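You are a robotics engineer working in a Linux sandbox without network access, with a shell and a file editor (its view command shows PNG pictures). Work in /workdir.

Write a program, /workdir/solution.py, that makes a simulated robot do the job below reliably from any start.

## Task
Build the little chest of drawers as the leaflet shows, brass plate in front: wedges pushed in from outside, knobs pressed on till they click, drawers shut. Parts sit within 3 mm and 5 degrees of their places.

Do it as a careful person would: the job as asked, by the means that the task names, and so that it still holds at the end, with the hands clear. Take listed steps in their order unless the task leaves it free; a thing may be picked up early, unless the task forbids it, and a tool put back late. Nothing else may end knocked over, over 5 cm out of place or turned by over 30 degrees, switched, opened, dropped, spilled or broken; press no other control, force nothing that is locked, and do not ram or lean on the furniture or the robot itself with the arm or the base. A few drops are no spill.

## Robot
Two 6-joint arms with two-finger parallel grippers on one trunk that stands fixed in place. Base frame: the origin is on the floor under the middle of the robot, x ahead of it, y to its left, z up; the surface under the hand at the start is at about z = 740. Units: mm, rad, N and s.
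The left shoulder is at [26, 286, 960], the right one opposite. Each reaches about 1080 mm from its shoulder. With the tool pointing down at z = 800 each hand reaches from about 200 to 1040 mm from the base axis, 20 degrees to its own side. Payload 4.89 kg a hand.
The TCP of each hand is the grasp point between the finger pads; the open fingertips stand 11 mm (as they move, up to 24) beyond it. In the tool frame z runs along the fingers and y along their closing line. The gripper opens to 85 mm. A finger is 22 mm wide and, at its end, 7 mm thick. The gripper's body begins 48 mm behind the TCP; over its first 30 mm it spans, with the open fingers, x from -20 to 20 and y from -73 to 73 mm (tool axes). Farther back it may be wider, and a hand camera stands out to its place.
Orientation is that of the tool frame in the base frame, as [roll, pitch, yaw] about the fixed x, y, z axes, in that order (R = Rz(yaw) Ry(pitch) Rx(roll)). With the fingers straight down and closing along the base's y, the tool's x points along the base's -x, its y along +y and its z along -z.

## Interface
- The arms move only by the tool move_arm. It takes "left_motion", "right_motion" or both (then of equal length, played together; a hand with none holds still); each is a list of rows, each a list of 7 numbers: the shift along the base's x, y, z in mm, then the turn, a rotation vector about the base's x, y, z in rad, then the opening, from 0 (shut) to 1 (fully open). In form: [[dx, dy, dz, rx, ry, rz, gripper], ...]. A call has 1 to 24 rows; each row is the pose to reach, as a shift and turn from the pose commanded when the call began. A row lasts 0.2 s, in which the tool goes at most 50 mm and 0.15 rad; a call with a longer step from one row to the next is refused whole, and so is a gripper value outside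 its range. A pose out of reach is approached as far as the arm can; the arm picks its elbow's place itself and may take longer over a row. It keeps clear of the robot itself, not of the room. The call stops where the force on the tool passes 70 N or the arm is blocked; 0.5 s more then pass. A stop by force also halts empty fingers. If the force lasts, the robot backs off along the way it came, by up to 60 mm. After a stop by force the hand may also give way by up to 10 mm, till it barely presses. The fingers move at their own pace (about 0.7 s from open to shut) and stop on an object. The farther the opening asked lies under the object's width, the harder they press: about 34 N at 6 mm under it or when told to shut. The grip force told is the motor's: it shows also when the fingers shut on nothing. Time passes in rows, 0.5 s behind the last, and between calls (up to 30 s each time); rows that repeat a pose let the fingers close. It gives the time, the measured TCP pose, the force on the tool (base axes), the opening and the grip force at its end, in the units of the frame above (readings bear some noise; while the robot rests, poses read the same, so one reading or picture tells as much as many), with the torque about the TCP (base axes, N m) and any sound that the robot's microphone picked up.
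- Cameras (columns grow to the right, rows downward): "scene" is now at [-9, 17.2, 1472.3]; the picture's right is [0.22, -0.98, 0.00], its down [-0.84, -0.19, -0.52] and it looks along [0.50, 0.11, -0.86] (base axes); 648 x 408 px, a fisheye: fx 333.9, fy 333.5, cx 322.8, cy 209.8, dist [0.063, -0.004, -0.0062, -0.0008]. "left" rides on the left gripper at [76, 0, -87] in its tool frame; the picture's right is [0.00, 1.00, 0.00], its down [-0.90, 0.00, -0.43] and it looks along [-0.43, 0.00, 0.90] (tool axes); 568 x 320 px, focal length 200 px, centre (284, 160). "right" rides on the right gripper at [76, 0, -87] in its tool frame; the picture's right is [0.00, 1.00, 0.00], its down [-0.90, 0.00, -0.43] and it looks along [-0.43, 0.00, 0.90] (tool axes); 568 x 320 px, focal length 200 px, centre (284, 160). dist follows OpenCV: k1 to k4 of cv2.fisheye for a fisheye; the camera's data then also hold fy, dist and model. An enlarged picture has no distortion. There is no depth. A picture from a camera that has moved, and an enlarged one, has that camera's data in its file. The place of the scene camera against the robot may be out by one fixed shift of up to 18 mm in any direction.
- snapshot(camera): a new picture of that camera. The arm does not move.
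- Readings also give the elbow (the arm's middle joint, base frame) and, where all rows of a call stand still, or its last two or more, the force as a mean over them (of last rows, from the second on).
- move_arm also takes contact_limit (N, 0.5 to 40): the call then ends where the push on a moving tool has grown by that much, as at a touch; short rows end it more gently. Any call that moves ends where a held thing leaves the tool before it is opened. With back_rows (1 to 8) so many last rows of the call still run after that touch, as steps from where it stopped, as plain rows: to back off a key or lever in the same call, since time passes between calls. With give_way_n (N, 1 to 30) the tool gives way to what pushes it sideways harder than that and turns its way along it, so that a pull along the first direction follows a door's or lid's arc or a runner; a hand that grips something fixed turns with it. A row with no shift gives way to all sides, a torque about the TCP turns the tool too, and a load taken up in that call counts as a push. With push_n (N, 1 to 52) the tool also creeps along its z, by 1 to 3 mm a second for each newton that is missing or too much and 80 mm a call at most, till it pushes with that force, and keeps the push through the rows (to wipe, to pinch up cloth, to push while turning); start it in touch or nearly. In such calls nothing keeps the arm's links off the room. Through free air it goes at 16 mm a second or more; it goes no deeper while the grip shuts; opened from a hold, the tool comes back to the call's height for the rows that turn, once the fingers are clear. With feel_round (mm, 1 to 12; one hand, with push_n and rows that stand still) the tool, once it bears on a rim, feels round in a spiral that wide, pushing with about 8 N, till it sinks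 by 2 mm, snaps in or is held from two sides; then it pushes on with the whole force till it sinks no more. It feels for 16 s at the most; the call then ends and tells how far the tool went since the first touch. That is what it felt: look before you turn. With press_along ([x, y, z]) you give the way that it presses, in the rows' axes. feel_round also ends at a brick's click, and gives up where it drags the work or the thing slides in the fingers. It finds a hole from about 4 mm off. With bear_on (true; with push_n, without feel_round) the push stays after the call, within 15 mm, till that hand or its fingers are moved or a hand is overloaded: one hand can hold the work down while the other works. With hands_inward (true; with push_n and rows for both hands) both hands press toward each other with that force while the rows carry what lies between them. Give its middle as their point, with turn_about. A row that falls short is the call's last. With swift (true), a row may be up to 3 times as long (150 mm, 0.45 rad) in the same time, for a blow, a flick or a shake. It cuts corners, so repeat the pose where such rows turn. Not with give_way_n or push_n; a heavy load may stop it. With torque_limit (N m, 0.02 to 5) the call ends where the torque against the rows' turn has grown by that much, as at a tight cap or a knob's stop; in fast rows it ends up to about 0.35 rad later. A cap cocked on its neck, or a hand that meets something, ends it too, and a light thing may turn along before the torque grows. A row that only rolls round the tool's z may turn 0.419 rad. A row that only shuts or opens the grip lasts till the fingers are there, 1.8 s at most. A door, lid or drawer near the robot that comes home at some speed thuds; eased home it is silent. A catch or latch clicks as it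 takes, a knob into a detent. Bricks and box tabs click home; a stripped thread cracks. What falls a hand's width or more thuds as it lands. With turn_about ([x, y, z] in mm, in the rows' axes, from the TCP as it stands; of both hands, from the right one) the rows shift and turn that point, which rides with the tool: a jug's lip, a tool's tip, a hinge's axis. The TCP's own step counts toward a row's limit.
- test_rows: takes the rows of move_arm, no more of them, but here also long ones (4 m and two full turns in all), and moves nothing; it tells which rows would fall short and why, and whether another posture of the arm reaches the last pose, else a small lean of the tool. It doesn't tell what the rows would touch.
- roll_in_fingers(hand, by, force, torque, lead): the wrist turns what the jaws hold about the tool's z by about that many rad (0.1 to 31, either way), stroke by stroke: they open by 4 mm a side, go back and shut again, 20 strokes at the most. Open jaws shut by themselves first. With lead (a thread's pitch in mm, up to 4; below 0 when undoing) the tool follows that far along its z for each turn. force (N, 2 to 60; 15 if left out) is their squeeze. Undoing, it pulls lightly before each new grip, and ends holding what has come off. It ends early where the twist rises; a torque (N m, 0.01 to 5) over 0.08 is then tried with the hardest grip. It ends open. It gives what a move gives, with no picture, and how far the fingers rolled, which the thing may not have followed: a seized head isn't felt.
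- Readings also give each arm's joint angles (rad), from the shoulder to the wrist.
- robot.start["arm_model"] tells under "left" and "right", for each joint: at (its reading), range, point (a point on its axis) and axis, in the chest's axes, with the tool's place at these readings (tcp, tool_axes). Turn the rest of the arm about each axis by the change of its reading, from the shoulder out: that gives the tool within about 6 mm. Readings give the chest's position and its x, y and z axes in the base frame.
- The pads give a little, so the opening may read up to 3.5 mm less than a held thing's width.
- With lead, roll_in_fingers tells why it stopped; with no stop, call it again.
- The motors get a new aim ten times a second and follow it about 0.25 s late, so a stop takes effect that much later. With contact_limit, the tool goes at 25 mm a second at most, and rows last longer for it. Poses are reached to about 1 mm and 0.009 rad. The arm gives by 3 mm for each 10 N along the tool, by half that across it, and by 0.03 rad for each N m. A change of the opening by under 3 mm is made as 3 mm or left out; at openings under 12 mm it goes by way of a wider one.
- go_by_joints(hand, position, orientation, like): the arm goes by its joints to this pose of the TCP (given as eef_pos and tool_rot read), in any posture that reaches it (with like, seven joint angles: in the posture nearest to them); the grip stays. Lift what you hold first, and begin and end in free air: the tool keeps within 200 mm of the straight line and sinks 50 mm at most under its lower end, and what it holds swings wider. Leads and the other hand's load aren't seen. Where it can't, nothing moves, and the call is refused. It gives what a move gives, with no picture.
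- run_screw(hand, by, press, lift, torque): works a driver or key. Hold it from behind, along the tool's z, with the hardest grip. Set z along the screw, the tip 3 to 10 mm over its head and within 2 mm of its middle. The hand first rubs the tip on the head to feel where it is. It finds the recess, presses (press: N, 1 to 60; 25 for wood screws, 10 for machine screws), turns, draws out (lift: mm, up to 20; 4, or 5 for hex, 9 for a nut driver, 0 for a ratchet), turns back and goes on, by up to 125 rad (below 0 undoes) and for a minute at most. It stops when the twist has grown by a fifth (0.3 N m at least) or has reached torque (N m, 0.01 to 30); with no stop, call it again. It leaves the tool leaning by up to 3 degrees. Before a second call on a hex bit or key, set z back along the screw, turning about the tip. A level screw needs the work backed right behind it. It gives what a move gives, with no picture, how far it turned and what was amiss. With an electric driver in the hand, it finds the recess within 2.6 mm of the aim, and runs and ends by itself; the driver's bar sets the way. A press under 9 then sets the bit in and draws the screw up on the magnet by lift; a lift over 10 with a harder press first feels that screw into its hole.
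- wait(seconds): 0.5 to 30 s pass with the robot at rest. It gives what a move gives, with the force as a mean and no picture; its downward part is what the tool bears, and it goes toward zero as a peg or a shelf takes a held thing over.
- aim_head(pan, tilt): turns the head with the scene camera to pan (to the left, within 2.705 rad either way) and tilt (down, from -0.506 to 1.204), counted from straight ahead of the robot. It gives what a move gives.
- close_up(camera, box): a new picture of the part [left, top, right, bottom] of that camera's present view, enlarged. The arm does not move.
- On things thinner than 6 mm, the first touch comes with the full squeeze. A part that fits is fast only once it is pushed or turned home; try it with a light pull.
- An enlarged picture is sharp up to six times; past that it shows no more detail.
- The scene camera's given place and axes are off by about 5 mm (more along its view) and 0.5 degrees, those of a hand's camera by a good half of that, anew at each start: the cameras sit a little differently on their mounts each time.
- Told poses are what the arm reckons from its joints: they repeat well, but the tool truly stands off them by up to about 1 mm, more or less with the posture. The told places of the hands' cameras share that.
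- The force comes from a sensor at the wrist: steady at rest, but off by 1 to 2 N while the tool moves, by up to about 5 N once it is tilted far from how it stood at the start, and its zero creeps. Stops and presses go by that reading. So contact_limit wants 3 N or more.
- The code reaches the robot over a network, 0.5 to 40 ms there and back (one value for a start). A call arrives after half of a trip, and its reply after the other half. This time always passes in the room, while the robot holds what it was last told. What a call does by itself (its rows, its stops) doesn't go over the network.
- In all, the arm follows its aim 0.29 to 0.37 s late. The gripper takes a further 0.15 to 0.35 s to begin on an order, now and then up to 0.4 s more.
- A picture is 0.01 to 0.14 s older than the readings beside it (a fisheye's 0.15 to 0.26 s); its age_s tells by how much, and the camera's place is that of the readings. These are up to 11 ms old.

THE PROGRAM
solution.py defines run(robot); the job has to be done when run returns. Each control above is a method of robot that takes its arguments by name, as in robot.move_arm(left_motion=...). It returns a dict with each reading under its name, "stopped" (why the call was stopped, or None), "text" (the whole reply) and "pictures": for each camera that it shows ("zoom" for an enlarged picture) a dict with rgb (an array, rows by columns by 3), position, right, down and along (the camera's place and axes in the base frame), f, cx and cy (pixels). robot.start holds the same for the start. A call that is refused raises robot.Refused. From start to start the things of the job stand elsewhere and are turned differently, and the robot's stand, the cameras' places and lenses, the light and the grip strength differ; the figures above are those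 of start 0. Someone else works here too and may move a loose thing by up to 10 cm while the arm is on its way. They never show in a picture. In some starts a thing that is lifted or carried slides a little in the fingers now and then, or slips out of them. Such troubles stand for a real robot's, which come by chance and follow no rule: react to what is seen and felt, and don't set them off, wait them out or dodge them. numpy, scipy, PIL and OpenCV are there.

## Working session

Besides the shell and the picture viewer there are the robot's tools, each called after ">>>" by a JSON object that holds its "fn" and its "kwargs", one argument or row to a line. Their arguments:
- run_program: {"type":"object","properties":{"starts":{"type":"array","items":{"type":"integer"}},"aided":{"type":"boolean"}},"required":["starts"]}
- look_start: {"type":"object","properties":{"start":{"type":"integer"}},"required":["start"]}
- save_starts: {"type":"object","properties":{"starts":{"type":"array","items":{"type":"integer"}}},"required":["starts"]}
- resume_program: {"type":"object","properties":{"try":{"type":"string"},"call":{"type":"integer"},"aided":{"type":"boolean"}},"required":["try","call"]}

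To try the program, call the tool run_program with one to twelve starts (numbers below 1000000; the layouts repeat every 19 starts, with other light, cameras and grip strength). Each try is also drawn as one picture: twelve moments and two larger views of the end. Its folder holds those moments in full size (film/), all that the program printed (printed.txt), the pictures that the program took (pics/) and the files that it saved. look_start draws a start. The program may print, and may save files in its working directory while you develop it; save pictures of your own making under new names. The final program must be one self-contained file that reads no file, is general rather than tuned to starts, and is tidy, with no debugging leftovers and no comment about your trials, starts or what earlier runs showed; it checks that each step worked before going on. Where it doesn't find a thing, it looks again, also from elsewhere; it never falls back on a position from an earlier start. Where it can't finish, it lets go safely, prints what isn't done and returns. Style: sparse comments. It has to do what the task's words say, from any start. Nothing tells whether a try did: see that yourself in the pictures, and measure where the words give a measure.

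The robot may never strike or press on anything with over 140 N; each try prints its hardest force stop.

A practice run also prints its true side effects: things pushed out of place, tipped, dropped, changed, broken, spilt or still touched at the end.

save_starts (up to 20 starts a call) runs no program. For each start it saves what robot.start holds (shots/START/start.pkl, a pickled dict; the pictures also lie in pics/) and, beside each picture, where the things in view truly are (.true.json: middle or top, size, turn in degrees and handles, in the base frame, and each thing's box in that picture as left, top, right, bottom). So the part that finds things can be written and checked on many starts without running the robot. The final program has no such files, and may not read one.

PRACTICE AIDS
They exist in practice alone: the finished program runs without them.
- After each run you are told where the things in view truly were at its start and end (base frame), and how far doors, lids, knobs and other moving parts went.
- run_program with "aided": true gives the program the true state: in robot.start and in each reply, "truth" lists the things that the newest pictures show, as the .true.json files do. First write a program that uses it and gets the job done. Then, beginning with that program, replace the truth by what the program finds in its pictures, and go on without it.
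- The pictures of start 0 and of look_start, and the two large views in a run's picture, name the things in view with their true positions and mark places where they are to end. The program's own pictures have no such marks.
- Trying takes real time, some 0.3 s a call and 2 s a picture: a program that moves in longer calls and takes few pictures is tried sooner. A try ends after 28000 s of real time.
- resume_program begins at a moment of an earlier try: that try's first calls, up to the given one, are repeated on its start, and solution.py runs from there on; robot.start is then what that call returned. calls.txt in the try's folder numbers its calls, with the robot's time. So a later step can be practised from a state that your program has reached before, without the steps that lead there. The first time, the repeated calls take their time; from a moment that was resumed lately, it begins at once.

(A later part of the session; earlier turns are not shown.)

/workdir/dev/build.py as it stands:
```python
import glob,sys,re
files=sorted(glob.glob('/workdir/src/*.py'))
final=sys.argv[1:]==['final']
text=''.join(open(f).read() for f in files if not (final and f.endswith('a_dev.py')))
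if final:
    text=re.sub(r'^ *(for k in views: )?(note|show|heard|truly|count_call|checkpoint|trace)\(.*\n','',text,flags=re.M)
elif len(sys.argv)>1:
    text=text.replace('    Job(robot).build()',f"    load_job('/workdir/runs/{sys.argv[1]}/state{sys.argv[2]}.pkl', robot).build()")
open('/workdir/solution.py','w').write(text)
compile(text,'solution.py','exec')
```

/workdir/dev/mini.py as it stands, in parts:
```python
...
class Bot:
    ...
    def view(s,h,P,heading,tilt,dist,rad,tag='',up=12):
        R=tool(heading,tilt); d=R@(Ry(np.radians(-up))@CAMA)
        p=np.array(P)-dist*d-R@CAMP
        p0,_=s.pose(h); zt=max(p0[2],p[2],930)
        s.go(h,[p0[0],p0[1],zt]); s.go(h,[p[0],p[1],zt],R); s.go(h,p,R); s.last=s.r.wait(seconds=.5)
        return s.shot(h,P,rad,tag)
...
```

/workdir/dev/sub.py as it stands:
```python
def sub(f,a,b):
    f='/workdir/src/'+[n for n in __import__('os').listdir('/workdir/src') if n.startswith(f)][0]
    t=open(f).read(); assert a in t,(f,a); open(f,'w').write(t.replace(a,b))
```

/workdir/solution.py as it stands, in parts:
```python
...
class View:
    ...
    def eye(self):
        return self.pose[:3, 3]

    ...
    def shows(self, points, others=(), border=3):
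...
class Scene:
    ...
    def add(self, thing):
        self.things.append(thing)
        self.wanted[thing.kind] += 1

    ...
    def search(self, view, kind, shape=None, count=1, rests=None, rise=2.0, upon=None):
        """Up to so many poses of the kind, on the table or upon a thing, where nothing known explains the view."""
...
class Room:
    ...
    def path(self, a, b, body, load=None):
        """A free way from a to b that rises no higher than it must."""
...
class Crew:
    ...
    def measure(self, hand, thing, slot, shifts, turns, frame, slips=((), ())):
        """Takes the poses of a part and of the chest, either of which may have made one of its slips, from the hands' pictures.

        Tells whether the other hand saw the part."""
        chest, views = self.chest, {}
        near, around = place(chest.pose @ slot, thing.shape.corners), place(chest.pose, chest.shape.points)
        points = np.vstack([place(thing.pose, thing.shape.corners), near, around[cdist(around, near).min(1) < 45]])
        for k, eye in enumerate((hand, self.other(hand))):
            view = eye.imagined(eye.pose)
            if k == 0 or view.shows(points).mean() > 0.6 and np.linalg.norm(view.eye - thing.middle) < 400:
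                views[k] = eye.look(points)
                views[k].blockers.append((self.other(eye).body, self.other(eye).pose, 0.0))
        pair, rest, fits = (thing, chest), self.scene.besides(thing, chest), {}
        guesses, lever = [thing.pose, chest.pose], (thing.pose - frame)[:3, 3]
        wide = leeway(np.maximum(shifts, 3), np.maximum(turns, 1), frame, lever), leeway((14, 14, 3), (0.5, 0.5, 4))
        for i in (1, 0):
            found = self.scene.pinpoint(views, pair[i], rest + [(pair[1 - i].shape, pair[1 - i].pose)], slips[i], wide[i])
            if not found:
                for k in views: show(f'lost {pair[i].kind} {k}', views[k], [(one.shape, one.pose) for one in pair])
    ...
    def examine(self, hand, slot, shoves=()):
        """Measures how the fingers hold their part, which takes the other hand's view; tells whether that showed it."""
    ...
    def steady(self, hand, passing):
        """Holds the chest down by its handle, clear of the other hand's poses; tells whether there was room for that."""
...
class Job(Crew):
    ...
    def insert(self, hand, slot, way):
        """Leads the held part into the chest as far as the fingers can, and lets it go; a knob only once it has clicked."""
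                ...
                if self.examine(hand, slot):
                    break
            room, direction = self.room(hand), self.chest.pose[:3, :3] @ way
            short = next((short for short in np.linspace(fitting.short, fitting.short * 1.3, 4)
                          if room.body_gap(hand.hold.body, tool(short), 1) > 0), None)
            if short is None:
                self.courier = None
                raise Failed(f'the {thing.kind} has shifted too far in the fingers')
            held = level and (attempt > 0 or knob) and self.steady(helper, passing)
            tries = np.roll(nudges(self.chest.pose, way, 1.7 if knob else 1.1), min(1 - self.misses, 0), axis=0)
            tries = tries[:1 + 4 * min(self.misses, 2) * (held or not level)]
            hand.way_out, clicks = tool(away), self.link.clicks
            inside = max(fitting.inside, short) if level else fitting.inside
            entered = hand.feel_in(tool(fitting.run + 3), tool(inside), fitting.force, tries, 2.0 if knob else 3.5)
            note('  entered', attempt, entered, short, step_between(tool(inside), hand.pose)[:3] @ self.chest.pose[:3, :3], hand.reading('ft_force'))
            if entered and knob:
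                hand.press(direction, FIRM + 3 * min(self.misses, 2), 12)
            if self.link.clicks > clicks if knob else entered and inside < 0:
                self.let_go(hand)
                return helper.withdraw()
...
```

```bash
cd /workdir && for s in 78 80 81 84 87 89 90 92; do echo "### $s"; grep -v -E "fit |watch|inspect|at grasp|width|press|HEARD|take|feel" runs/022_start$s/log.txt | sed -E 's/(TRUE \[[^]]*\] [-0-9.]+).*/\1/' | uniq | sed -n '/: knob/,$p' | grep -B4 -A6 "entered 0 False" | cut -c1-130; done
```

```text
### 78
== call 665 clock 1364.3 real 2527 cpu 336: knob
      TRUE [711.0, 275.0, 749.0] -73.0
  measure [ 0.3  0.2 -0.  -0.4  1.4  0. ] [0.9 1.4 0.2] [-1.4 -1.6  0.1]
  steady [-0.4   0.42  0.29] [-6.1  1.7 31.5] 0.0
  entered 0 False 0.0 [ 0.2  -4.62  0.17] [-0.6 -1.7  0.4]
      TRUE [712.0, 275.0, 749.0] -73.0
  measure [-0.9 -0.3  0.6  0.6 -2.1  0. ] [ 0.4 -0.2  0.3] [-1.4 -1.4 -0.1]
  steady [ 1.18 -0.59 -0.11] [-4.2  1.4 32.5] 0.0
  entered 1 True 0.0 [ 0.33 -0.39  0.18] [-1.  -1.6  0.5]
### 80
== call 700 clock 1438.0 real 2679 cpu 392: knob
      TRUE [688.0, -41.0, 749.0] -139.0
  measure [ 0.4 -0.7 -0.  -0.2 -0.2  0. ] [ 2.2  0.  -0.3] [-0.2 -0.4  0.2]
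  steady [ 0.35  0.91 -0.3 ] [-3.3 -1.7 31.8] 0.0
  entered 0 False 0.0 [ 0.69 -4.06  0.4 ] [ 1.6 -1.1 -0.7]
      TRUE [688.0, -41.0, 749.0] -139.0
  measure [-0.5  0.9  0.3 -0.6 -0.5  0. ] [ 1.4 -0.3 -0.3] [ 0.1  0.2 -0.3]
  steady [ 0.35  0.66 -0.16] [-2.8 -1.4 32.2] 0.0
  entered 1 True 0.0 [ 0.07 -0.   -0.04] [ 1.9 -1.2 -1.8]
### 81
== call 669 clock 1356.8 real 2569 cpu 321: knob
      TRUE [662.0, 54.0, 749.0] -70.0
  measure [-0.2 -0.  -0.  -0.4  1.3  0. ] [ 0.8 -0.3  0.3] [ 1.2 -0.6 -0.1]
  steady [ 0.59 -0.34 -0.15] [-5.6  3.2 32.2] 0.0
  entered 0 False 0.0 [-0.43 -5.53 -0.47] [ 1.2 -0.3 -0.1]
      TRUE [663.0, 54.0, 749.0] -70.0
  measure [ 0.7  0.  -0.3 -0.2  0.6  0. ] [ 1.6 -0.  -0.5] [ 0.6 -0.5  0.1]
  steady [ 0.55 -1.32  0.05] [-5.2  2.9 31.7] 0.0
  entered 1 True 0.0 [-0.59 -0.64 -0.09] [ 0.5 -1.8 -0.9]
### 84
== call 632 clock 1284.7 real 2410 cpu 310: knob
      TRUE [662.0, 115.0, 749.0] -131.0
  measure [ 0.1  0.1 -0.7  1.9  2.1 -0. ] [ 2.  -0.5 -0.7] [-0.9  0.4  0.1]
  steady [ 1.1   1.1  -0.14] [-5.  -4.7 32.1] 0.0
  entered 0 False 0.0 [ 0.23 -5.49  0.08] [-0.5  1.3  2. ]
      TRUE [663.0, 115.0, 749.0] -131.0
  measure [-0.2  0.   0.   0.   0.1 -0. ] [0.7 0.4 0.1] [-1.1  0.4 -0. ]
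  steady [ 0.38 -0.03 -0.24] [-3.4 -4.9 31.7] 0.0
  entered 1 True 0.0 [-1.95 -0.32 -0.14] [1.1 1.6 1. ]
### 87
== call 653 clock 1309.1 real 2525 cpu 330: knob
      TRUE [674.0, 176.0, 749.0] -65.0
  measure [ 0.9  0.5 -1.3 -0.9  1.9  0. ] [1.4 0.6 0. ] [-0.4 -0.7  0.7]
  steady [ 0.41 -0.39  0.21] [-6.5  2.9 31.8] 0.0
  entered 0 False 0.0 [ 0.06 -4.72 -0.07] [-1.9 -0.9  2.9]
      TRUE [675.0, 176.0, 749.0] -65.0
  measure [-0.1 -0.2 -0.1 -0.   0.   0. ] [ 1.4 -0.8  0.4] [-0.6 -0.5  0.3]
  steady [ 0.73 -0.51 -0.15] [-6.3  2.7 31.6] 0.0
  entered 1 True 0.0 [ 2.01 -0.42  0.06] [-0.6 -0.4  2.2]
### 89
== call 533 clock 1076.5 real 2053 cpu 277: knob
      TRUE [648.0, 141.0, 749.0] -64.0
  measure [ 1.2  0.4 -0.6 -0.1  0.3  0. ] [2.2 1.  0.2] [-0.6 -0.5 -0.1]
  steady [ 1.37  0.36 -1.01] [-8.1  0.5 30.8] 0.0
  entered 0 False 0.0 [-0.41 -4.58  0.26] [-1.8 -1.7 -0.1]
      TRUE [648.0, 141.0, 749.0] -64.0
  measure [-0.8 -0.5  0.1 -0.1  0.1  0. ] [ 1.  -0.1  0. ] [-1.   0.5  0.2]
  steady [ 0.47 -0.84 -1.24] [-8.6  1.7 32.7] 0.0
  entered 1 True 0.0 [ 1.28  0.06 -0.61] [ 0.  -0.8 -0.2]
== call 593 clock 1204.4 real 2382 cpu 298: knob
      TRUE [651.0, 141.0, 749.0] -65.0
--
== call 623 clock 1273.4 real 2500 cpu 312: knob
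      TRUE [652.0, 140.0, 749.0] -65.0
  measure [ 0.9  0.1  0.2  0.1 -0.2 -0. ] [ 1.5 -0.3  0. ] [-0.3  0.2  0.1]
  steady [ 0.49 -0.53 -1.2 ] [-8.4  2.9 32.8] 0.0
  entered 0 False 0.0 [-0.19 -2.66 -0.13] [ 0.5 -0.4 -0.5]
      TRUE [653.0, 140.0, 749.0] -65.0
  measure [-0.1  0.2 -0.1  0.1 -0.2  0. ] [ 0.7 -0.2 -0.1] [-0.4  0.1  0.5]
  steady [ 0.95 -0.66 -0.9 ] [-8.   2.4 32.7] 0.0
  entered 1 True 0.0 [-0.04 -0.62 -0.43] [-0.3 -1.1 -0.5]
== call 667 clock 1372.0 real 2718 cpu 333: knob
      TRUE [655.0, 140.0, 749.0] -65.0
### 90
  dragged [-0.13  1.25  0.5   0.05 -0.17  0.01] [0.9 0.8 2.9]
      TRUE [503.0, 56.0, 749.0] -93.0
  measure [ 0.5 -0.   0.4  0.   0.4  0. ] [-0.8 -0.1  0.5] [0.5 0.3 0.7]
  steady [ 0.98 -0.81 -0.48] [-6.8  4.6 33.1] 0.0
  entered 0 False 0.0 [ 0.36 -4.54  0.21] [-0.7 -2.1 -1. ]
      TRUE [504.0, 56.0, 749.0] -93.0
  measure [-0.3  0.2  0.5 -0.  -1.1 -0. ] [ 0.9 -0.4  0.3] [ 0.3 -0.   0.4]
  steady [-0.27 -0.07 -0.69] [-6.   4.1 32.2] 0.0
  entered 1 True 0.0 [-0.37 -0.18  0.02] [ 1.2 -1.4 -0.6]
== call 648 clock 1333.4 real 2486 cpu 373: knob
      TRUE [506.0, 55.0, 749.0] -93.0
  measure [ 1.   0.1  0.9 -0.  -0.9 -0. ] [ 2.8 -0.3 -0.4] [0.3 0.1 0.3]
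  steady [ 0.05 -0.51 -0.29] [-6.1  4.1 33. ] 0.0
  entered 0 False 0.0 [ 0.06 -5.21 -0.09] [ 1.4 -1.4 -0.6]
      TRUE [507.0, 55.0, 749.0] -93.0
  measure [-0.2  0.  -0.   0.   0.2 -0. ] [ 0.7 -0.6  0.2] [0.2 0.3 0. ]
  steady [-0.01 -0.14 -0.73] [-5.8  4.4 32.7] 0.0
  entered 1 True 0.0 [-0.6  -0.25  0.2 ] [ 1.4 -2.1 -0.5]
== call 690 clock 1426.1 real 2680 cpu 389: knob
      TRUE [509.0, 54.0, 749.0] -93.0
--
== call 722 clock 1496.8 real 2799 cpu 402: knob
      TRUE [511.0, 53.0, 749.0] -93.0
  measure [ 0.7 -0.  -0.5  0.   0.8 -0. ] [ 1.3 -0.3 -0.2] [-0.4 -0.2  0.9]
  steady [0.27 0.08 0.03] [-5.6  3.6 30.9] 0.0
  entered 0 False 0.0 [-0.18 -4.91  0.34] [ 1.5 -1.6 -0.6]
      TRUE [512.0, 53.0, 749.0] -93.0
  measure [-0.   0.2 -0.1  0.   0.3  0. ] [ 0.9 -0.4  0.2] [-0.6 -0.3  0.6]
  steady [ 0.26 -0.22 -0.2 ] [-6.7  4.1 32.9] 0.0
  entered 1 True 0.0 [ 0.29 -0.42 -1.41] [ 1.6 -1.8 -0.3]
### 92
== call 593 clock 1171.7 real 2203 cpu 296: knob
      TRUE [708.0, 142.0, 749.0] -71.0
  measure [-0.   0.2 -0.9 -0.3  0.9  0. ] [0.9 0.4 0.5] [-0.2  0.7 -0.6]
  steady [ 0.68  1.02 -0.98] [-6.6  3.1 32.6] 0.0
  entered 0 False 0.0 [-0.03 -5.05 -1.54] [-1.8 -1.4  1.9]
      TRUE [709.0, 142.0, 749.0] -71.0
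  measure [-0.1 -0.   0.2  0.  -0.1  0. ] [ 1.  -0.1  0.4] [-0.4  0.8 -1.1]
  steady [ 0.89  0.1  -1.52] [-6.7  3.  32.1] 0.0
  entered 1 True 0.0 [ 2.11 -0.01 -0.44] [-0.9 -0.9  1.1]
== call 653 clock 1289.5 real 2486 cpu 316: knob
      TRUE [711.0, 142.0, 749.0] -71.0
  measure [-0.6 -0.3 -0.1 -0.2  0.6  0. ] [ 1.6 -0.8  0. ] [-0.2  0.6 -1.1]
  steady [ 0.7  -1.24 -1.54] [-6.4  3.1 32.1] 0.0
  entered 0 False 0.0 [ 0.65 -5.43  0.18] [-2.  -1.   1.5]
      TRUE [712.0, 142.0, 749.0] -71.0
  measure [ 0.3  0.3  0.   0.1 -0.4  0. ] [ 0.7 -0.2  0. ] [ 0.3  0.4 -1. ]
  steady [ 0.5  -0.37 -1.36] [-8.   3.8 33.6] 0.0
  entered 1 True 0.0 [ 0.28 -0.45 -0.26] [ 0.4 -1.7  1.3]
== call 700 clock 1396.3 real 2705 cpu 340: knob
      TRUE [714.0, 142.0, 749.0] -72.0
```

```bash
cd /workdir && python3 - <<'E'
import sys; sys.path.insert(0,'dev')
from sub import sub
sub('j_', """            held = level and (attempt > 0 or knob) and self.steady(helper, passing)
""", """            held = level and (attempt > 0 or knob) and self.steady(helper, passing)
            if held:
                self.examine(hand, slot)  # the chest creeps as it is pressed down
""")
sub('i_', """            if k == 0 or view.shows(points).mean() > 0.6 and np.linalg.norm(view.eye - thing.middle) < 400:
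""", """            if k == 0 or eye.way_out is None and view.shows(points).mean() > 0.6 and np.linalg.norm(view.eye - thing.middle) < 400:
""")
E
python3 dev/build.py 022_start88 588 && tail -3 solution.py; (timeout 560 python3 dev/fake.py 0 1 2 3 4 > /tmp/f1.txt 2>&1 &) ; timeout 560 python3 dev/fake.py 5 6 7 8 9 > /tmp/f2.txt 2>&1; cat /tmp/f1.txt /tmp/f2.txt | grep -E "=====|built|Not done|Setback|STEADY|rows"
```

```text
def run(robot):
    load_job('/workdir/runs/022_start88/state588.pkl', robot).build()
===== 0
The chest is built.
rows 2804 calls 377 cpu 64
===== 1
The chest is built.
rows 2845 calls 371 cpu 73
===== 2
The chest is built.
rows 2849 calls 381 cpu 74
===== 3
The chest is built.
rows 2781 calls 376 cpu 89
===== 4
===== 5
The chest is built.
rows 2787 calls 368 cpu 54
===== 6
The chest is built.
rows 2839 calls 376 cpu 110
===== 7
The chest is built.
rows 2723 calls 368 cpu 78
===== 8
The chest is built.
rows 2793 calls 367 cpu 88
===== 9
The chest is built.
rows 2701 calls 363 cpu 63
```

>>> {"fn": "resume_program", "kwargs": {
  "try": "022_start88",
  "call": 588,
  "aided": true
}}

```text
start 88: the program ran to its end; ended at 1543 s after 161 calls; force stops 0; side effects: none; picture: runs/023_start88/film.png
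truly, at the start (base frame, mm): chest plinth middle [748.0, -104.0, 749.0], turned -56.0 degrees; left chest side middle [965.0, 136.0, 813.0], turned -143.0 degrees; right chest side middle [869.0, 64.0, 813.0], turned -143.0 degrees; chest partition middle [917.0, 100.0, 796.0], turned -143.0 degrees; chest backboard middle [966.0, 35.0, 789.0], turned -143.0 degrees; chest shelf middle [426.0, -259.0, 744.0], turned -61.0 degrees; chest shelf middle [595.0, -483.0, 744.0], turned -15.0 degrees; chest cover board middle [680.0, 128.0, 757.0], turned 18.0 degrees; tusk wedge middle [655.0, -212.0, 747.0], turned -136.0 degrees; tusk wedge middle [577.0, -300.0, 747.0], turned 69.0 degrees; small drawer middle [536.0, -9.0, 758.0], turned -134.0 degrees; small drawer middle [377.0, -138.0, 758.0], turned -143.0 degrees; small drawer middle [586.0, -169.0, 758.0], turned -153.0 degrees; small drawer middle [531.0, -228.0, 758.0], turned -141.0 degrees; drawer knob middle [498.0, -346.0, 763.0], turned -159.0 degrees; drawer knob middle [512.0, -382.0, 763.0], turned -159.0 degrees
truly, at the end (base frame, mm): chest plinth middle [747.0, -37.0, 749.0], turned -137.0 degrees; left chest side middle [794.0, 7.0, 809.0], turned -137.0 degrees; right chest side middle [700.0, -80.0, 809.0], turned -137.0 degrees; chest partition middle [743.0, -33.0, 792.0], turned -137.0 degrees; chest backboard middle [773.0, -65.0, 797.0], turned -137.0 degrees; chest shelf middle [767.0, -11.0, 799.0], turned -137.0 degrees; chest shelf middle [719.0, -54.0, 799.0], turned -137.0 degrees; chest cover board middle [746.0, -36.0, 857.0], turned 43.0 degrees; tusk wedge middle [701.0, -79.0, 859.0], turned 43.0 degrees; tusk wedge middle [792.0, 6.0, 859.0], turned -137.0 degrees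; small drawer middle [720.0, -55.0, 821.0], turned -136.0 degrees; small drawer middle [766.0, -12.0, 821.0], turned -137.0 degrees; small drawer middle [720.0, -55.0, 776.0], turned -137.0 degrees; small drawer middle [766.0, -12.0, 776.0], turned -137.0 degrees; drawer knob middle [735.0, 21.0, 821.0], turned -137.0 degrees; drawer knob middle [689.0, -22.0, 776.0], turned -137.0 degrees
The chest is built.
```

```bash
cd /workdir; grep -v -E "inspect|at grasp|width|press|HEARD|take" runs/023_start88/log.txt | sed -E 's/(TRUE \[[^]]*\] [-0-9.]+).*/\1/' | uniq | cut -c1-130; cat /tmp/f1.txt | tail -3
```

```text
== call 588 clock 1185.6 real 1301 cpu 6: knob
      TRUE [740.0, -34.0, 749.0] -137.0
  watch 5 [-0.02  0.01  0.12]
      TRUE [740.0, -34.0, 749.0] -137.0
   fit plinth [0.61 0.66] [0.6  0.66] [0.6  0.66]
   fit knob [0.7  0.66] [0.72 0.72] [0.7  0.65]
  measure [ 0.4 -0.5  0.2 -0.4 -0.3  0. ] [-0.1 -0.3  0.4] [-0.2  0.3 -0.1]
  steady [ 1.94  0.8  -0.49] [-3.8 -1.  32. ] 0.0
      TRUE [741.0, -34.0, 749.0] -137.0
   fit plinth [0.6] [0.59]
   fit knob [0.73] [0.76]
  measure [ 1.8 -1.8 -0.7 -0.1 -0.   0. ] [-0.6  0.4  0.4] [0. 0. 0.]
   feel [-0.05 -0.44  0.39] [ 0.4 -1.2 -0.9]
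  entered 0 True 0.0 [0.34 0.29 0.39] [ 0.4 -1.2 -0.9]
== call 620 clock 1251.7 real 1442 cpu 19: knob
      TRUE [741.0, -34.0, 749.0] -137.0
  watch 7 [0.3  0.3  0.33]
      TRUE [741.0, -34.0, 749.0] -137.0
   fit plinth [0.64 0.65] [0.64 0.65] [0.64 0.65]
   fit knob [0.86 0.69] [0.87 0.69] [0.86 0.68]
  measure [-0.4  0.3  0.2 -0.2 -0.2 -0. ] [ 1.4 -0.1 -0.9] [-0.7 -0.4  0.3]
  steady [ 0.05 -0.57  0.13] [-4.6  2.6 32.3] 0.0
      TRUE [742.0, -34.0, 749.0] -137.0
   fit plinth [0.66] [0.66]
   fit knob [0.9] [0.9]
  measure [ 0.1  0.1 -0.   0.1  0.1  0. ] [ 0.5 -0.1  0. ] [0. 0. 0.]
   feel [-2.11  3.36  0.4 ] [-1.9 -1.1  0.3]
  entered 0 False 0.0 [-0.73 -3.9   0.39] [-1.9 -1.1  0.3]
  watch 7 [0.26 0.28 0.3 ]
      TRUE [742.0, -34.0, 749.0] -137.0
   fit plinth [0.62 0.51] [0.63 0.51] [0.62 0.51]
   fit knob [0.62 0.52] [0.83 0.6 ] [0.34 0.42]
  measure [-0.4  0.6 -1.  -4.  -3.8 -0. ] [ 0.4  0.1 -0.2] [-0.7 -0.5  0.4]
      TRUE [742.0, -34.0, 749.0] -137.0
   fit plinth [0.63 0.51] [0.63 0.51] [0.61 0.52]
   fit knob [0.82 0.62] [0.82 0.61] [0.82 0.62]
  measure [ 0.   0.   0.  -0.1 -0.1  0. ] [ 0. -0.  0.] [-0.8 -0.5  0.4]
  steady [ 0.84 -0.16 -0.02] [-5.   2.8 32.3] 0.0
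      TRUE [742.0, -34.0, 749.0] -137.0
   fit plinth [0.66] [0.66]
   fit knob [0.83] [0.83]
  measure [-0.1  0.1  0.4 -0.2 -0.2 -0. ] [ 0.6 -0.4  0.1] [0. 0. 0.]
   feel [0.15 0.63 0.06] [-2.4  0.  -0.5]
  entered 1 True 0.0 [-0.53 -0.36  0.06] [-2.4  0.  -0.5]
== call 676 clock 1370.8 real 1802 cpu 50: knob
      TRUE [744.0, -35.0, 749.0] -137.0
  watch 7 [0.37 0.44 0.47]
      TRUE [744.0, -35.0, 749.0] -137.0
   fit plinth [0.66 0.58] [0.66 0.58] [0.65 0.58]
   fit knob [0.8  0.55] [0.89 0.41] [0.72 0.67]
  measure [-0.2 -0.1 -0.6  2.2  2.  -0. ] [ 1.3 -1.2 -0.2] [-0.9 -0.6  0.1]
  steady [ 0.25  0.57 -1.82] [-5.5  2.3 31.5] 35.0
      TRUE [744.0, -36.0, 749.0] -137.0
   fit plinth [0.66] [0.66]
   fit knob [0.75] [0.86]
  measure [ 0.9 -1.1 -0.3  0.1  0.1 -0. ] [ 0.8 -0.4  0.3] [0. 0. 0.]
   feel [ 0.12  0.52 -0.39] [-3.9  0.  -1.5]
  entered 0 True 0.0 [-0.45 -0.29 -0.39] [-3.9  0.  -1.5]
== call 713 clock 1455.3 real 2007 cpu 68: knob
      TRUE [745.0, -36.0, 749.0] -137.0
  watch 9 [0.26 0.29 0.32]
      TRUE [745.0, -36.0, 749.0] -137.0
   fit plinth [0.64 0.59] [0.64 0.59] [0.64 0.59]
   fit knob [0.8  0.87] [0.83 0.2 ] [0.78 0.87]
  measure [-0.1  0.2 -0.2  0.5  0.4  0. ] [ 0.9  0.3 -0.3] [-0.6  0.1  0.9]
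  steady [ 0.22 -0.14  0.03] [-5.2  2.3 32. ] 20.0
      TRUE [745.0, -36.0, 749.0] -137.0
   fit plinth [0.64] [0.64]
   fit knob [0.81] [0.85]
  measure [-0.3  0.1  0.5 -1.  -0.9 -0. ] [ 0.4 -0.8 -0.2] [0. 0. 0.]
   feel [ 0.76 -0.21 -0.38] [-2.9 -0.3 -0.7]
  entered 0 True 0.0 [-0.42  0.67 -0.38] [-2.9 -0.3 -0.7]
The chest is built.
cal4 cal4 drawe:l0.2 plint:r0.4 | left :l0.5 w20 | right:l0.3 w25 | parti:l0.3 w22 | back:l0.9 w5 | cover:l0.3 w12 | wedge:r2.7 wedge:l1.1 w23 s20 p10 w38 | wedge:l1.6 wedge:r0.7 w27 s20 p10 w36 | shelf:l1.3 w12 p42 w2 | shelf:r1.4 w11 p42 w2 | drawe:l0.4 w20 p42 w1 | drawe:l0.4 w24 p42 w1 | drawe:l0.4 w12 p42 w3 | drawe:l0.4 w17 p42 w3 | knob :r0.8 knob:r2.3 w7 s20 | knob:r2.4 w8 s0 | knob:r2.4 w8 s20 | knob:l2.4 w12 s0
rows 3079 calls 418 cpu 143
```

```bash
cd /workdir && python3 dev/build.py final && wc -l solution.py && cat > dev/lint.py <<'E'
import ast,collections,re,builtins
src=open('/workdir/solution.py').read(); tree=ast.parse(src)
loads=collections.Counter(); attr_load=collections.Counter(); attr_store=set()
for n in ast.walk(tree):
    if isinstance(n,ast.Name) and isinstance(n.ctx,ast.Load): loads[n.id]+=1
    if isinstance(n,ast.Attribute):
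        (attr_load.update([n.attr]) if isinstance(n.ctx,ast.Load) else attr_store.add(n.attr))
defined=set(dir(builtins))
for n in ast.walk(tree):
    if isinstance(n,(ast.FunctionDef,ast.ClassDef)):
        defined.add(n.name)
        if not loads[n.name] and not attr_load[n.name] and not n.name.startswith('__'): print('unused def',n.name)
    if isinstance(n,ast.Name) and isinstance(n.ctx,ast.Store): defined.add(n.id)
    if isinstance(n,ast.arg): defined.add(n.arg)
    if isinstance(n,ast.alias):
        defined.add(n.asname or n.name)
        if not loads[n.asname or n.name]: print('unused import',n.name)
    if isinstance(n,ast.ExceptHandler) and n.name: defined.add(n.name)
print('undefined',[k for k in loads if k not in defined])
print('attrs never read',[a for a in attr_store if not attr_load[a]])
for n in tree.body:
    if isinstance(n,ast.Assign):
        for t in ast.walk(n):
            if isinstance(t,ast.Name) and isinstance(t.ctx,ast.Store) and not loads[t.id] and t.id!='_': print('unused global',t.id)
for f in ast.walk(tree):
    if isinstance(f,ast.FunctionDef):
        l={n.id for n in ast.walk(f) if isinstance(n,ast.Name) and isinstance(n.ctx,ast.Load)}
        s={n.id for n in ast.walk(f) if isinstance(n,ast.Name) and isinstance(n.ctx,ast.Store)}|{a.arg for a in f.args.args}
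        u=s-l-{'_','self'}
        if u: print('unused in',f.name,u)
lines=src.split('\n')
print('long',collections.Counter((len(l)//10)*10 for l in lines if len(l)>=120))
print('trailing',[i+1 for i,l in enumerate(lines) if l!=l.rstrip()], 'triple blank',[m.start() for m in re.finditer(r'\n\n\n\n',src)])
print('comments:'); [print('  ',l.strip()) for l in lines if '#' in l and '----' not in l]
print([ (i+1,l.strip()) for i,l in enumerate(lines) if re.search(r'truth|open\(|pickle|print\(',l)])
E
python3 dev/lint.py; python3 -m pyflakes --version; python3 -m pycodestyle --version; awk 'length>130{print FNR": "length}' solution.py | wc -l
```

```text
2086 solution.py
undefined []
attrs never read []
unused in swing {'travelled'}
long Counter({120: 52, 130: 20, 140: 5})
trailing [] triple blank []
comments:
   # Axes as in the finished chest: x to the right, y to the back, z up, from the middle of the plinth's top.
   SHAPES['knob'].soft |= SHAPES['knob'].points[:, 2] < 16  # its lower ridges show only as outline
   # Where each part belongs, in the order of the leaflet, and the way along which it goes in.
   # The turns in which a part may lie on the table, the usual one first.
   # Per colour: middle and spread of log(red/green), log(blue/green) against the table's, and the range of brightness.
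   # With the wrist right over the shoulder, the elbow would swing round into the trunk.
   # Turns that leave a part as it was.
   # How a part goes in. How far short of home it meets the chest, is surely inside, and is let go;
   # the lean of the tool towards the chest; the play above its bed; the force that tells of a rim.
   # Where the fingertips push a part home.
   # Shutting on nothing would drive the fingertips into the table.
   # No grip turns a knob from its head onto its side, so it is set down at a slant and tips over.
   # A knob that lies is the hardest to hold, so it goes first, to the lower drawers, where the fingers have most room.
   self.examine(hand, slot)  # the chest creeps as it is pressed down
[(1036, "self.readings = {key: value for key, value in reply.items() if key not in ('pictures', 'truth')}"), (2079, "print('Setback:', trouble)"), (2082, "print('Not done: ' + ', '.join(kind for kind, _, _ in self.steps) if self.steps else 'The chest is built.')")]
24
python3.13: No module named pyflakes
python3.13: No module named pycodestyle
```

```bash
cd /workdir && for f in src/[a-j]_*.py; do [ $f = src/a_dev.py ] && continue; awk -v f=$f 'length>124 && $0 !~ /^ *(for k in views: )?(note|show)\(/{print f":"FNR":"length": "$0}' $f; done
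```

```text
src/c_parts.py:25:127:     'plinth': cut((both(92), both(56), (-18, 0)), ((-70.3, -57.7), both(25.3), (-15, 1)), ((57.7, 70.3), both(25.3), (-15, 1)),
src/c_parts.py:29:132:     'partition': cut((both(6), both(40), (SHOULDER, HEIGHT)), ((2.5, 7), *SHELF_GROOVE), ((-7, -2.5), *SHELF_GROOVE)) + [tenon(20)],
src/c_parts.py:31:125:     'cover': cut((both(96), both(56), (0, 12)), ((-70.4, -57.6), both(18.4), (-1, 13)), ((57.6, 70.4), both(18.4), (-1, 13)))
src/c_parts.py:41:127:     'rack': cut((both(85), (-50, 100), (-22, 0)), ((-66.7, -53.3), both(25.7), (-14, 1)), ((53.3, 66.7), both(25.7), (-14, 1)),
src/d_vision.py:197:126:         links[view, thing] = np.hstack([spread * (i == thing) for i, spread in enumerate(spreads)] + [view * lever @ discord])
src/e_find.py:133:132:         return [shift(*self.middle[:2]) @ resting(self.shape, turn(axis, angle) @ self.pose, level if level > TABLE + 10 else TABLE)
src/e_find.py:200:138:         around = cv2.dilate(inside, np.ones((4 * width + 1,) * 2, np.uint8)) > cv2.dilate(inside, np.ones((2 * width + 1,) * 2, np.uint8))
src/e_find.py:232:133:         fits = [Fit([view], shape, pose @ turn(Z, angle), leeway((2, 2, 1), (0, 0, 2)), self.besides(), False) for angle in (0, 180)]
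src/e_find.py:250:125:             self.things.append(Thing('leaflet', Fit([view], SHAPES['leaflet'], best[1], leeway((25, 8, 2), (0, 0, 2))).pose))
src/e_find.py:254:135:         fit = Fit([view], thing.shape, thing.pose, leeway((slack, slack, 1), (0, 0, 0 if thing.spins else slack)), self.besides(thing))
src/e_find.py:305:133:             tops = [holder for holder in self.things if holder.kind in SEATS and close and SHAPES[kind].radius < holder.shape.radius]
src/e_find.py:308:133:                     self.things += [Thing(kind, pose) for pose in self.search(view, kind, None, self.missing(kind), some, upon=upon)]
src/f_arm.py:50:125:         self.roll = np.degrees(np.arctan2((self.link * tools[..., :3, 1]).sum(-1), -(self.link * tools[..., :3, 0]).sum(-1)))
src/f_arm.py:53:131:         self.possible = (self.spare > 10) & (self.spare < 650) & (np.abs(self.roll) < 168) & (self.tilt < 66) & (self.radius > 220)
src/f_arm.py:56:142:         cost = 3 * np.exp(-self.spare.clip(0) / 35) + np.exp((self.spare - 610) / 25) + 0.2 * (self.roll / 120) ** 2 + (self.roll / 165) ** 10
src/f_arm.py:131:125:         return min(self.body_gap(body, tool), self.arm_gap(tool), self.body_gap(load[0], tool @ load[1]) if load else np.inf)
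src/g_hand.py:16:131:         self.clicks += any(line.startswith('heard') and ('snap' in line or 'click' in line) for line in reply['text'].splitlines())
src/h_grasp.py:30:127:     'back': [Hold((x, 0, 71), Y, 6, (12, 7, 3), play=10, cost=0.03 * abs(x) - 0.6) for x in (*both(22), *both(32), *both(43))],
src/h_grasp.py:54:126:     'back': Fitting(86, 78.5, 0, 0, 0, 16), 'cover': Fitting(33, -1.5, 0, 0, 0, 20), 'wedge': Fitting(30, 13, 13, 15, 1.2, 6),
src/h_grasp.py:55:126:     'shelf': Fitting(80, 69, 38, 10, 0.35, 6), 'drawer': Fitting(90, 69, 42, 20, 0.35, 6), 'knob': Fitting(8, 2, 0, 40, 0, 5),
src/h_grasp.py:79:125:             off = np.degrees(np.arccos(np.clip(puts.tools[..., :3, 2] @ pointing(heading_of(way), lean)[:3, 2], -1, 1))) / 12
src/h_grasp.py:102:133:                 and (not run or all(room(hand, thing, *scene.all('plinth')).body_gap(thing.shape, pose, 2) > 1 for pose in passing)))
src/h_grasp.py:106:148:         return all(room(hand).clears(pose, hold.body) for pose in (tool, backed(tool, 15), backed(tool, HOVER), raised(tool, 30), raised(tool, 70)))
src/i_crew.py:122:133:                 tool = self.viewpoint(hand, point, heading_of(point - hand.shoulder) if heading is None else heading, tilt, distance)
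src/i_crew.py:144:134:         for spot, heading in [(centre, heading + 25 * self.streak) for heading in (-25, -115, 65)] + [(spot, None) for spot in spots]:
src/i_crew.py:210:127:         for heading, (tilt, above), distance in itertools.product(range(0, 360, 20), ((10, 10), (30, 5), (45, 0)), (230, 310)):
src/i_crew.py:221:136:                     options.append((np.log([doubt_left(np.vstack([own, part])), doubt_left(base)]) @ (0.5, 0.25) + 0.15 * strain, tool))
src/i_crew.py:230:128:         """Takes the poses of a part and of the chest, either of which may have made one of its slips, from the hands' pictures.
src/i_crew.py:238:131:             if k == 0 or eye.way_out is None and view.shows(points).mean() > 0.6 and np.linalg.norm(view.eye - thing.middle) < 400:
src/i_crew.py:253:135:         fits = {(k, i): Fit([views[k]], pair[i].shape, poses[k, i], CLOSE, rest + [(pair[1 - i].shape, poses[k, 1 - i])], search=False)
src/i_crew.py:383:136:         poses = [shift(*step) @ middle @ turn(Z, angle) @ inv(middle) @ thing.pose for step in steps for angle in (0, -12, 12, -22, 22)]
src/i_crew.py:448:130:         free = (tool for _, tool in sorted(options, key=lambda option: option[0]) if room.gap(raised(tool, 8), gripper(0, 0)) > 6)
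src/j_job.py:40:131:         lying = [thing for thing in self.scene.all(kind) if kind == 'knob' and thing.pose[2, 2] < 0.9 and slot[2, 3] < SHELF_LEVEL]
src/j_job.py:90:127:                 out = (place(self.chest.pose @ slot, thing.shape.corners) - place(thing.pose, thing.shape.corners)) @ direction
src/j_job.py:106:143:             return self.chest.pose @ shift(*face - short * way) @ pointing(heading_of(way), tilt) @ shift(11, 0, -fingertip(0)) @ turn(Z, spin)
src/j_job.py:139:142:             self.measure(hand, thing, slot, 1.5 + 5 * np.abs(way), (2, 2, 2), shift(*(thing.pose - self.chest.pose)[:3, 3]) @ self.chest.pose)
src/j_job.py:161:135:         return self.visit(point - 0.5 * FITTINGS[kind].run * direction, 35, 230, heading_of(direction) + (0, 25, -25)[self.streak % 3])
src/j_job.py:241:132:         if len(self.steps) == len(PLACES) and self.sited is not self.chest and not self.courier and not self.lodged(*self.steps[0]):
src/j_job.py:252:141:             hand.glide(raised(hand.aim, TABLE - place(hand.pose @ hand.grip, hand.thing.shape.corners)[:, 2].min()), pace=5, contact_limit=6)
```

```bash
cd /workdir && for f in src/[a-j]_*.py; do [ $f = src/a_dev.py ] && continue; awk -v f=$f 'length>120 && length<=124 && $0 !~ /^ *(for k in views: )?(note|show)\(/{print f":"FNR":"length": "$0}' $f; done; cat dev/sub.py; cp -r src src_v5; timeout 200 python3 dev/fake.py 5 > /tmp/ref5.txt 2>&1; timeout 250 python3 dev/t22.py 3 > /tmp/ref22.txt 2>&1; tail -5 /tmp/ref22.txt
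```

```text
src/c_parts.py:34:123:               hull(box((-8.1,), both(4), (0, 8.55)), box((17.6,), both(4), (0, 6.75)), box((22,), both(2.6), (1.1, 5.5)))],
src/c_parts.py:44:122:     'leaflet': [hull(box(both(210), (0, 3), (0,)), box(both(210), (139, 142), (265,))), box(both(210), (1, 193), (0, 2))],
src/c_parts.py:63:121: COLOUR = {'plinth': 'dark', 'cover': 'dark', 'knob': 'dark', 'left side': 'red', 'right side': 'red', 'partition': 'red',
src/d_vision.py:66:122:     slope = (np.c_[normals, -(normals * local[:, :2]).sum(1) / local[:, 2]] * view.f / local[:, 2:]) @ view.pose[:3, :3].T
src/d_vision.py:110:121:         offsets = self.offsets[1:-1] + self.STEP * 0.5 * (right - left) / np.maximum(2 * mid - left - right, 1e-6) * peak
src/d_vision.py:200:124:         weight = links[view, thing].T @ fit.information * views[view].pixel_size(guesses[0][:3, 3]) ** 2 * (4.0, 1.5)[thing]
src/e_find.py:71:121:                 best.append((score, shift(*(view.on_plane(centre + (np.array(at) - 18) / scale, height) - spot)) @ pose))
src/e_find.py:164:124:         return [holder.pose @ seat for holder in self.things for rider, seat in SEATS.get(holder.kind, []) if rider == kind]
src/e_find.py:197:122:         """Whether the thing would lie on the table, amid the view's ground, and not where it was twice sought in vain."""
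src/e_find.py:246:122:             scores = cv2.filter2D(lead, -1, inside / inside.sum() - around / around.sum(), borderType=cv2.BORDER_CONSTANT)
src/e_find.py:248:124:             best = max(best, (score, self.table.pose @ shift(xs[column], ys[row]) @ turn(Z, angle)), key=lambda one: one[0])
src/e_find.py:306:123:             for some, upon in [(rests, top) for top in (None, *tops)] if close else ((rests[:1], None), (rests[1:], None)):
src/f_arm.py:22:121:               hull(box((35,), both(24), (-122, -98)), box((97,), both(24), (-77,)), box((108,), both(24), (-101, -122)))]
src/f_arm.py:73:121:                         + [ball for y in (1, -1) for ball in ((0, y * 46, -62, 32), (0, y * (opening / 2 + 14), -25, 26),
src/f_arm.py:120:122:         gaps = [(wrist[:, 2] - wrist[:, 3]).min() - TABLE - 15, -(TRUNK.depth(balls[11:, :3]) + balls[11:, 3]).max() - 10]
src/f_arm.py:162:123:         kinds = (np.clip(ends - 1, 8, 14), max(a[2, 3], b[2, 3])), (4, max(a[2, 3], b[2, 3])), (np.clip(ends - 1, 1, 4), 0)
src/g_hand.py:111:124:             rows = [[*map(float, step_between(self.aim, pose)), float(np.clip(self.opening / SPAN, 0, 1))] for pose in part]
src/g_hand.py:194:124:         view = View({**picture, 'position': place(self.pose, self.mount[:3, 3])}, LEVEL if self.lens is None else self.lens)
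src/h_grasp.py:5:123:     """A way to pinch a part: along an axis through a point, which lies so deep in the pads and so far off their middle."""
src/h_grasp.py:134:124:     """Where the chest stands with its front towards the robot and room to work, and the parts that are in the way there."""
src/h_grasp.py:146:122:         cost += np.min([Posture(hand.shoulder, chest.pose @ grip).strain() + Posture(hand.shoulder, sites @ grip).strain()
src/i_crew.py:219:122:                 base = edge_slopes(view, SHAPES['plinth'], chest.pose, self.scene.besides(chest, thing) + [(shape, pose)])
src/i_crew.py:245:122:             found = self.scene.pinpoint(views, pair[i], rest + [(pair[1 - i].shape, pair[1 - i].pose)], slips[i], wide[i])
src/i_crew.py:359:123:         points = np.vstack([place(pose, shape.cloud[::8]) for shape, pose in taken] + [self.scene.clutter(self.head.view)])
src/i_crew.py:362:121:         cost = 4 * np.exp(-room / 30) + np.exp((reach - 860) / 50) + 0.002 * np.linalg.norm(spots - thing.middle, axis=1)
src/i_crew.py:389:124:         """Brings the mover to where the cost is lowest, if that and the move stay under the limit; tells whether it did."""
src/i_crew.py:409:122:         """Moves the thing, the rack that it stands in, or the block that crowds it, for a plan cheaper than the limit."""
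src/i_crew.py:438:121:         """Holds the chest down by its handle, clear of the other hand's poses; tells whether there was room for that."""
src/j_job.py:35:122:             return grasp_plan(self.scene, self.hands, things, goals, direction, fitting.lean, fitting.run - fitting.short)
src/j_job.py:39:124:         # A knob that lies is the hardest to hold, so it goes first, to the lower drawers, where the fingers have most room.
src/j_job.py:49:124:         """Leads the held part into the chest as far as the fingers can, and lets it go; a knob only once it has clicked."""
src/j_job.py:175:123:             fit = Fit([view], thing.shape, thing.pose, leeway(2 + 5 * np.abs(way), (3, 3, 3), chest.pose), scene.besides())
def sub(f,a,b):
    f='/workdir/src/'+[n for n in __import__('os').listdir('/workdir/src') if n.startswith(f)][0]
    t=open(f).read(); assert a in t,(f,a); open(f,'w').write(t.replace(a,b))
3 missing {} [] margin 57 phantoms [] 26.7
```

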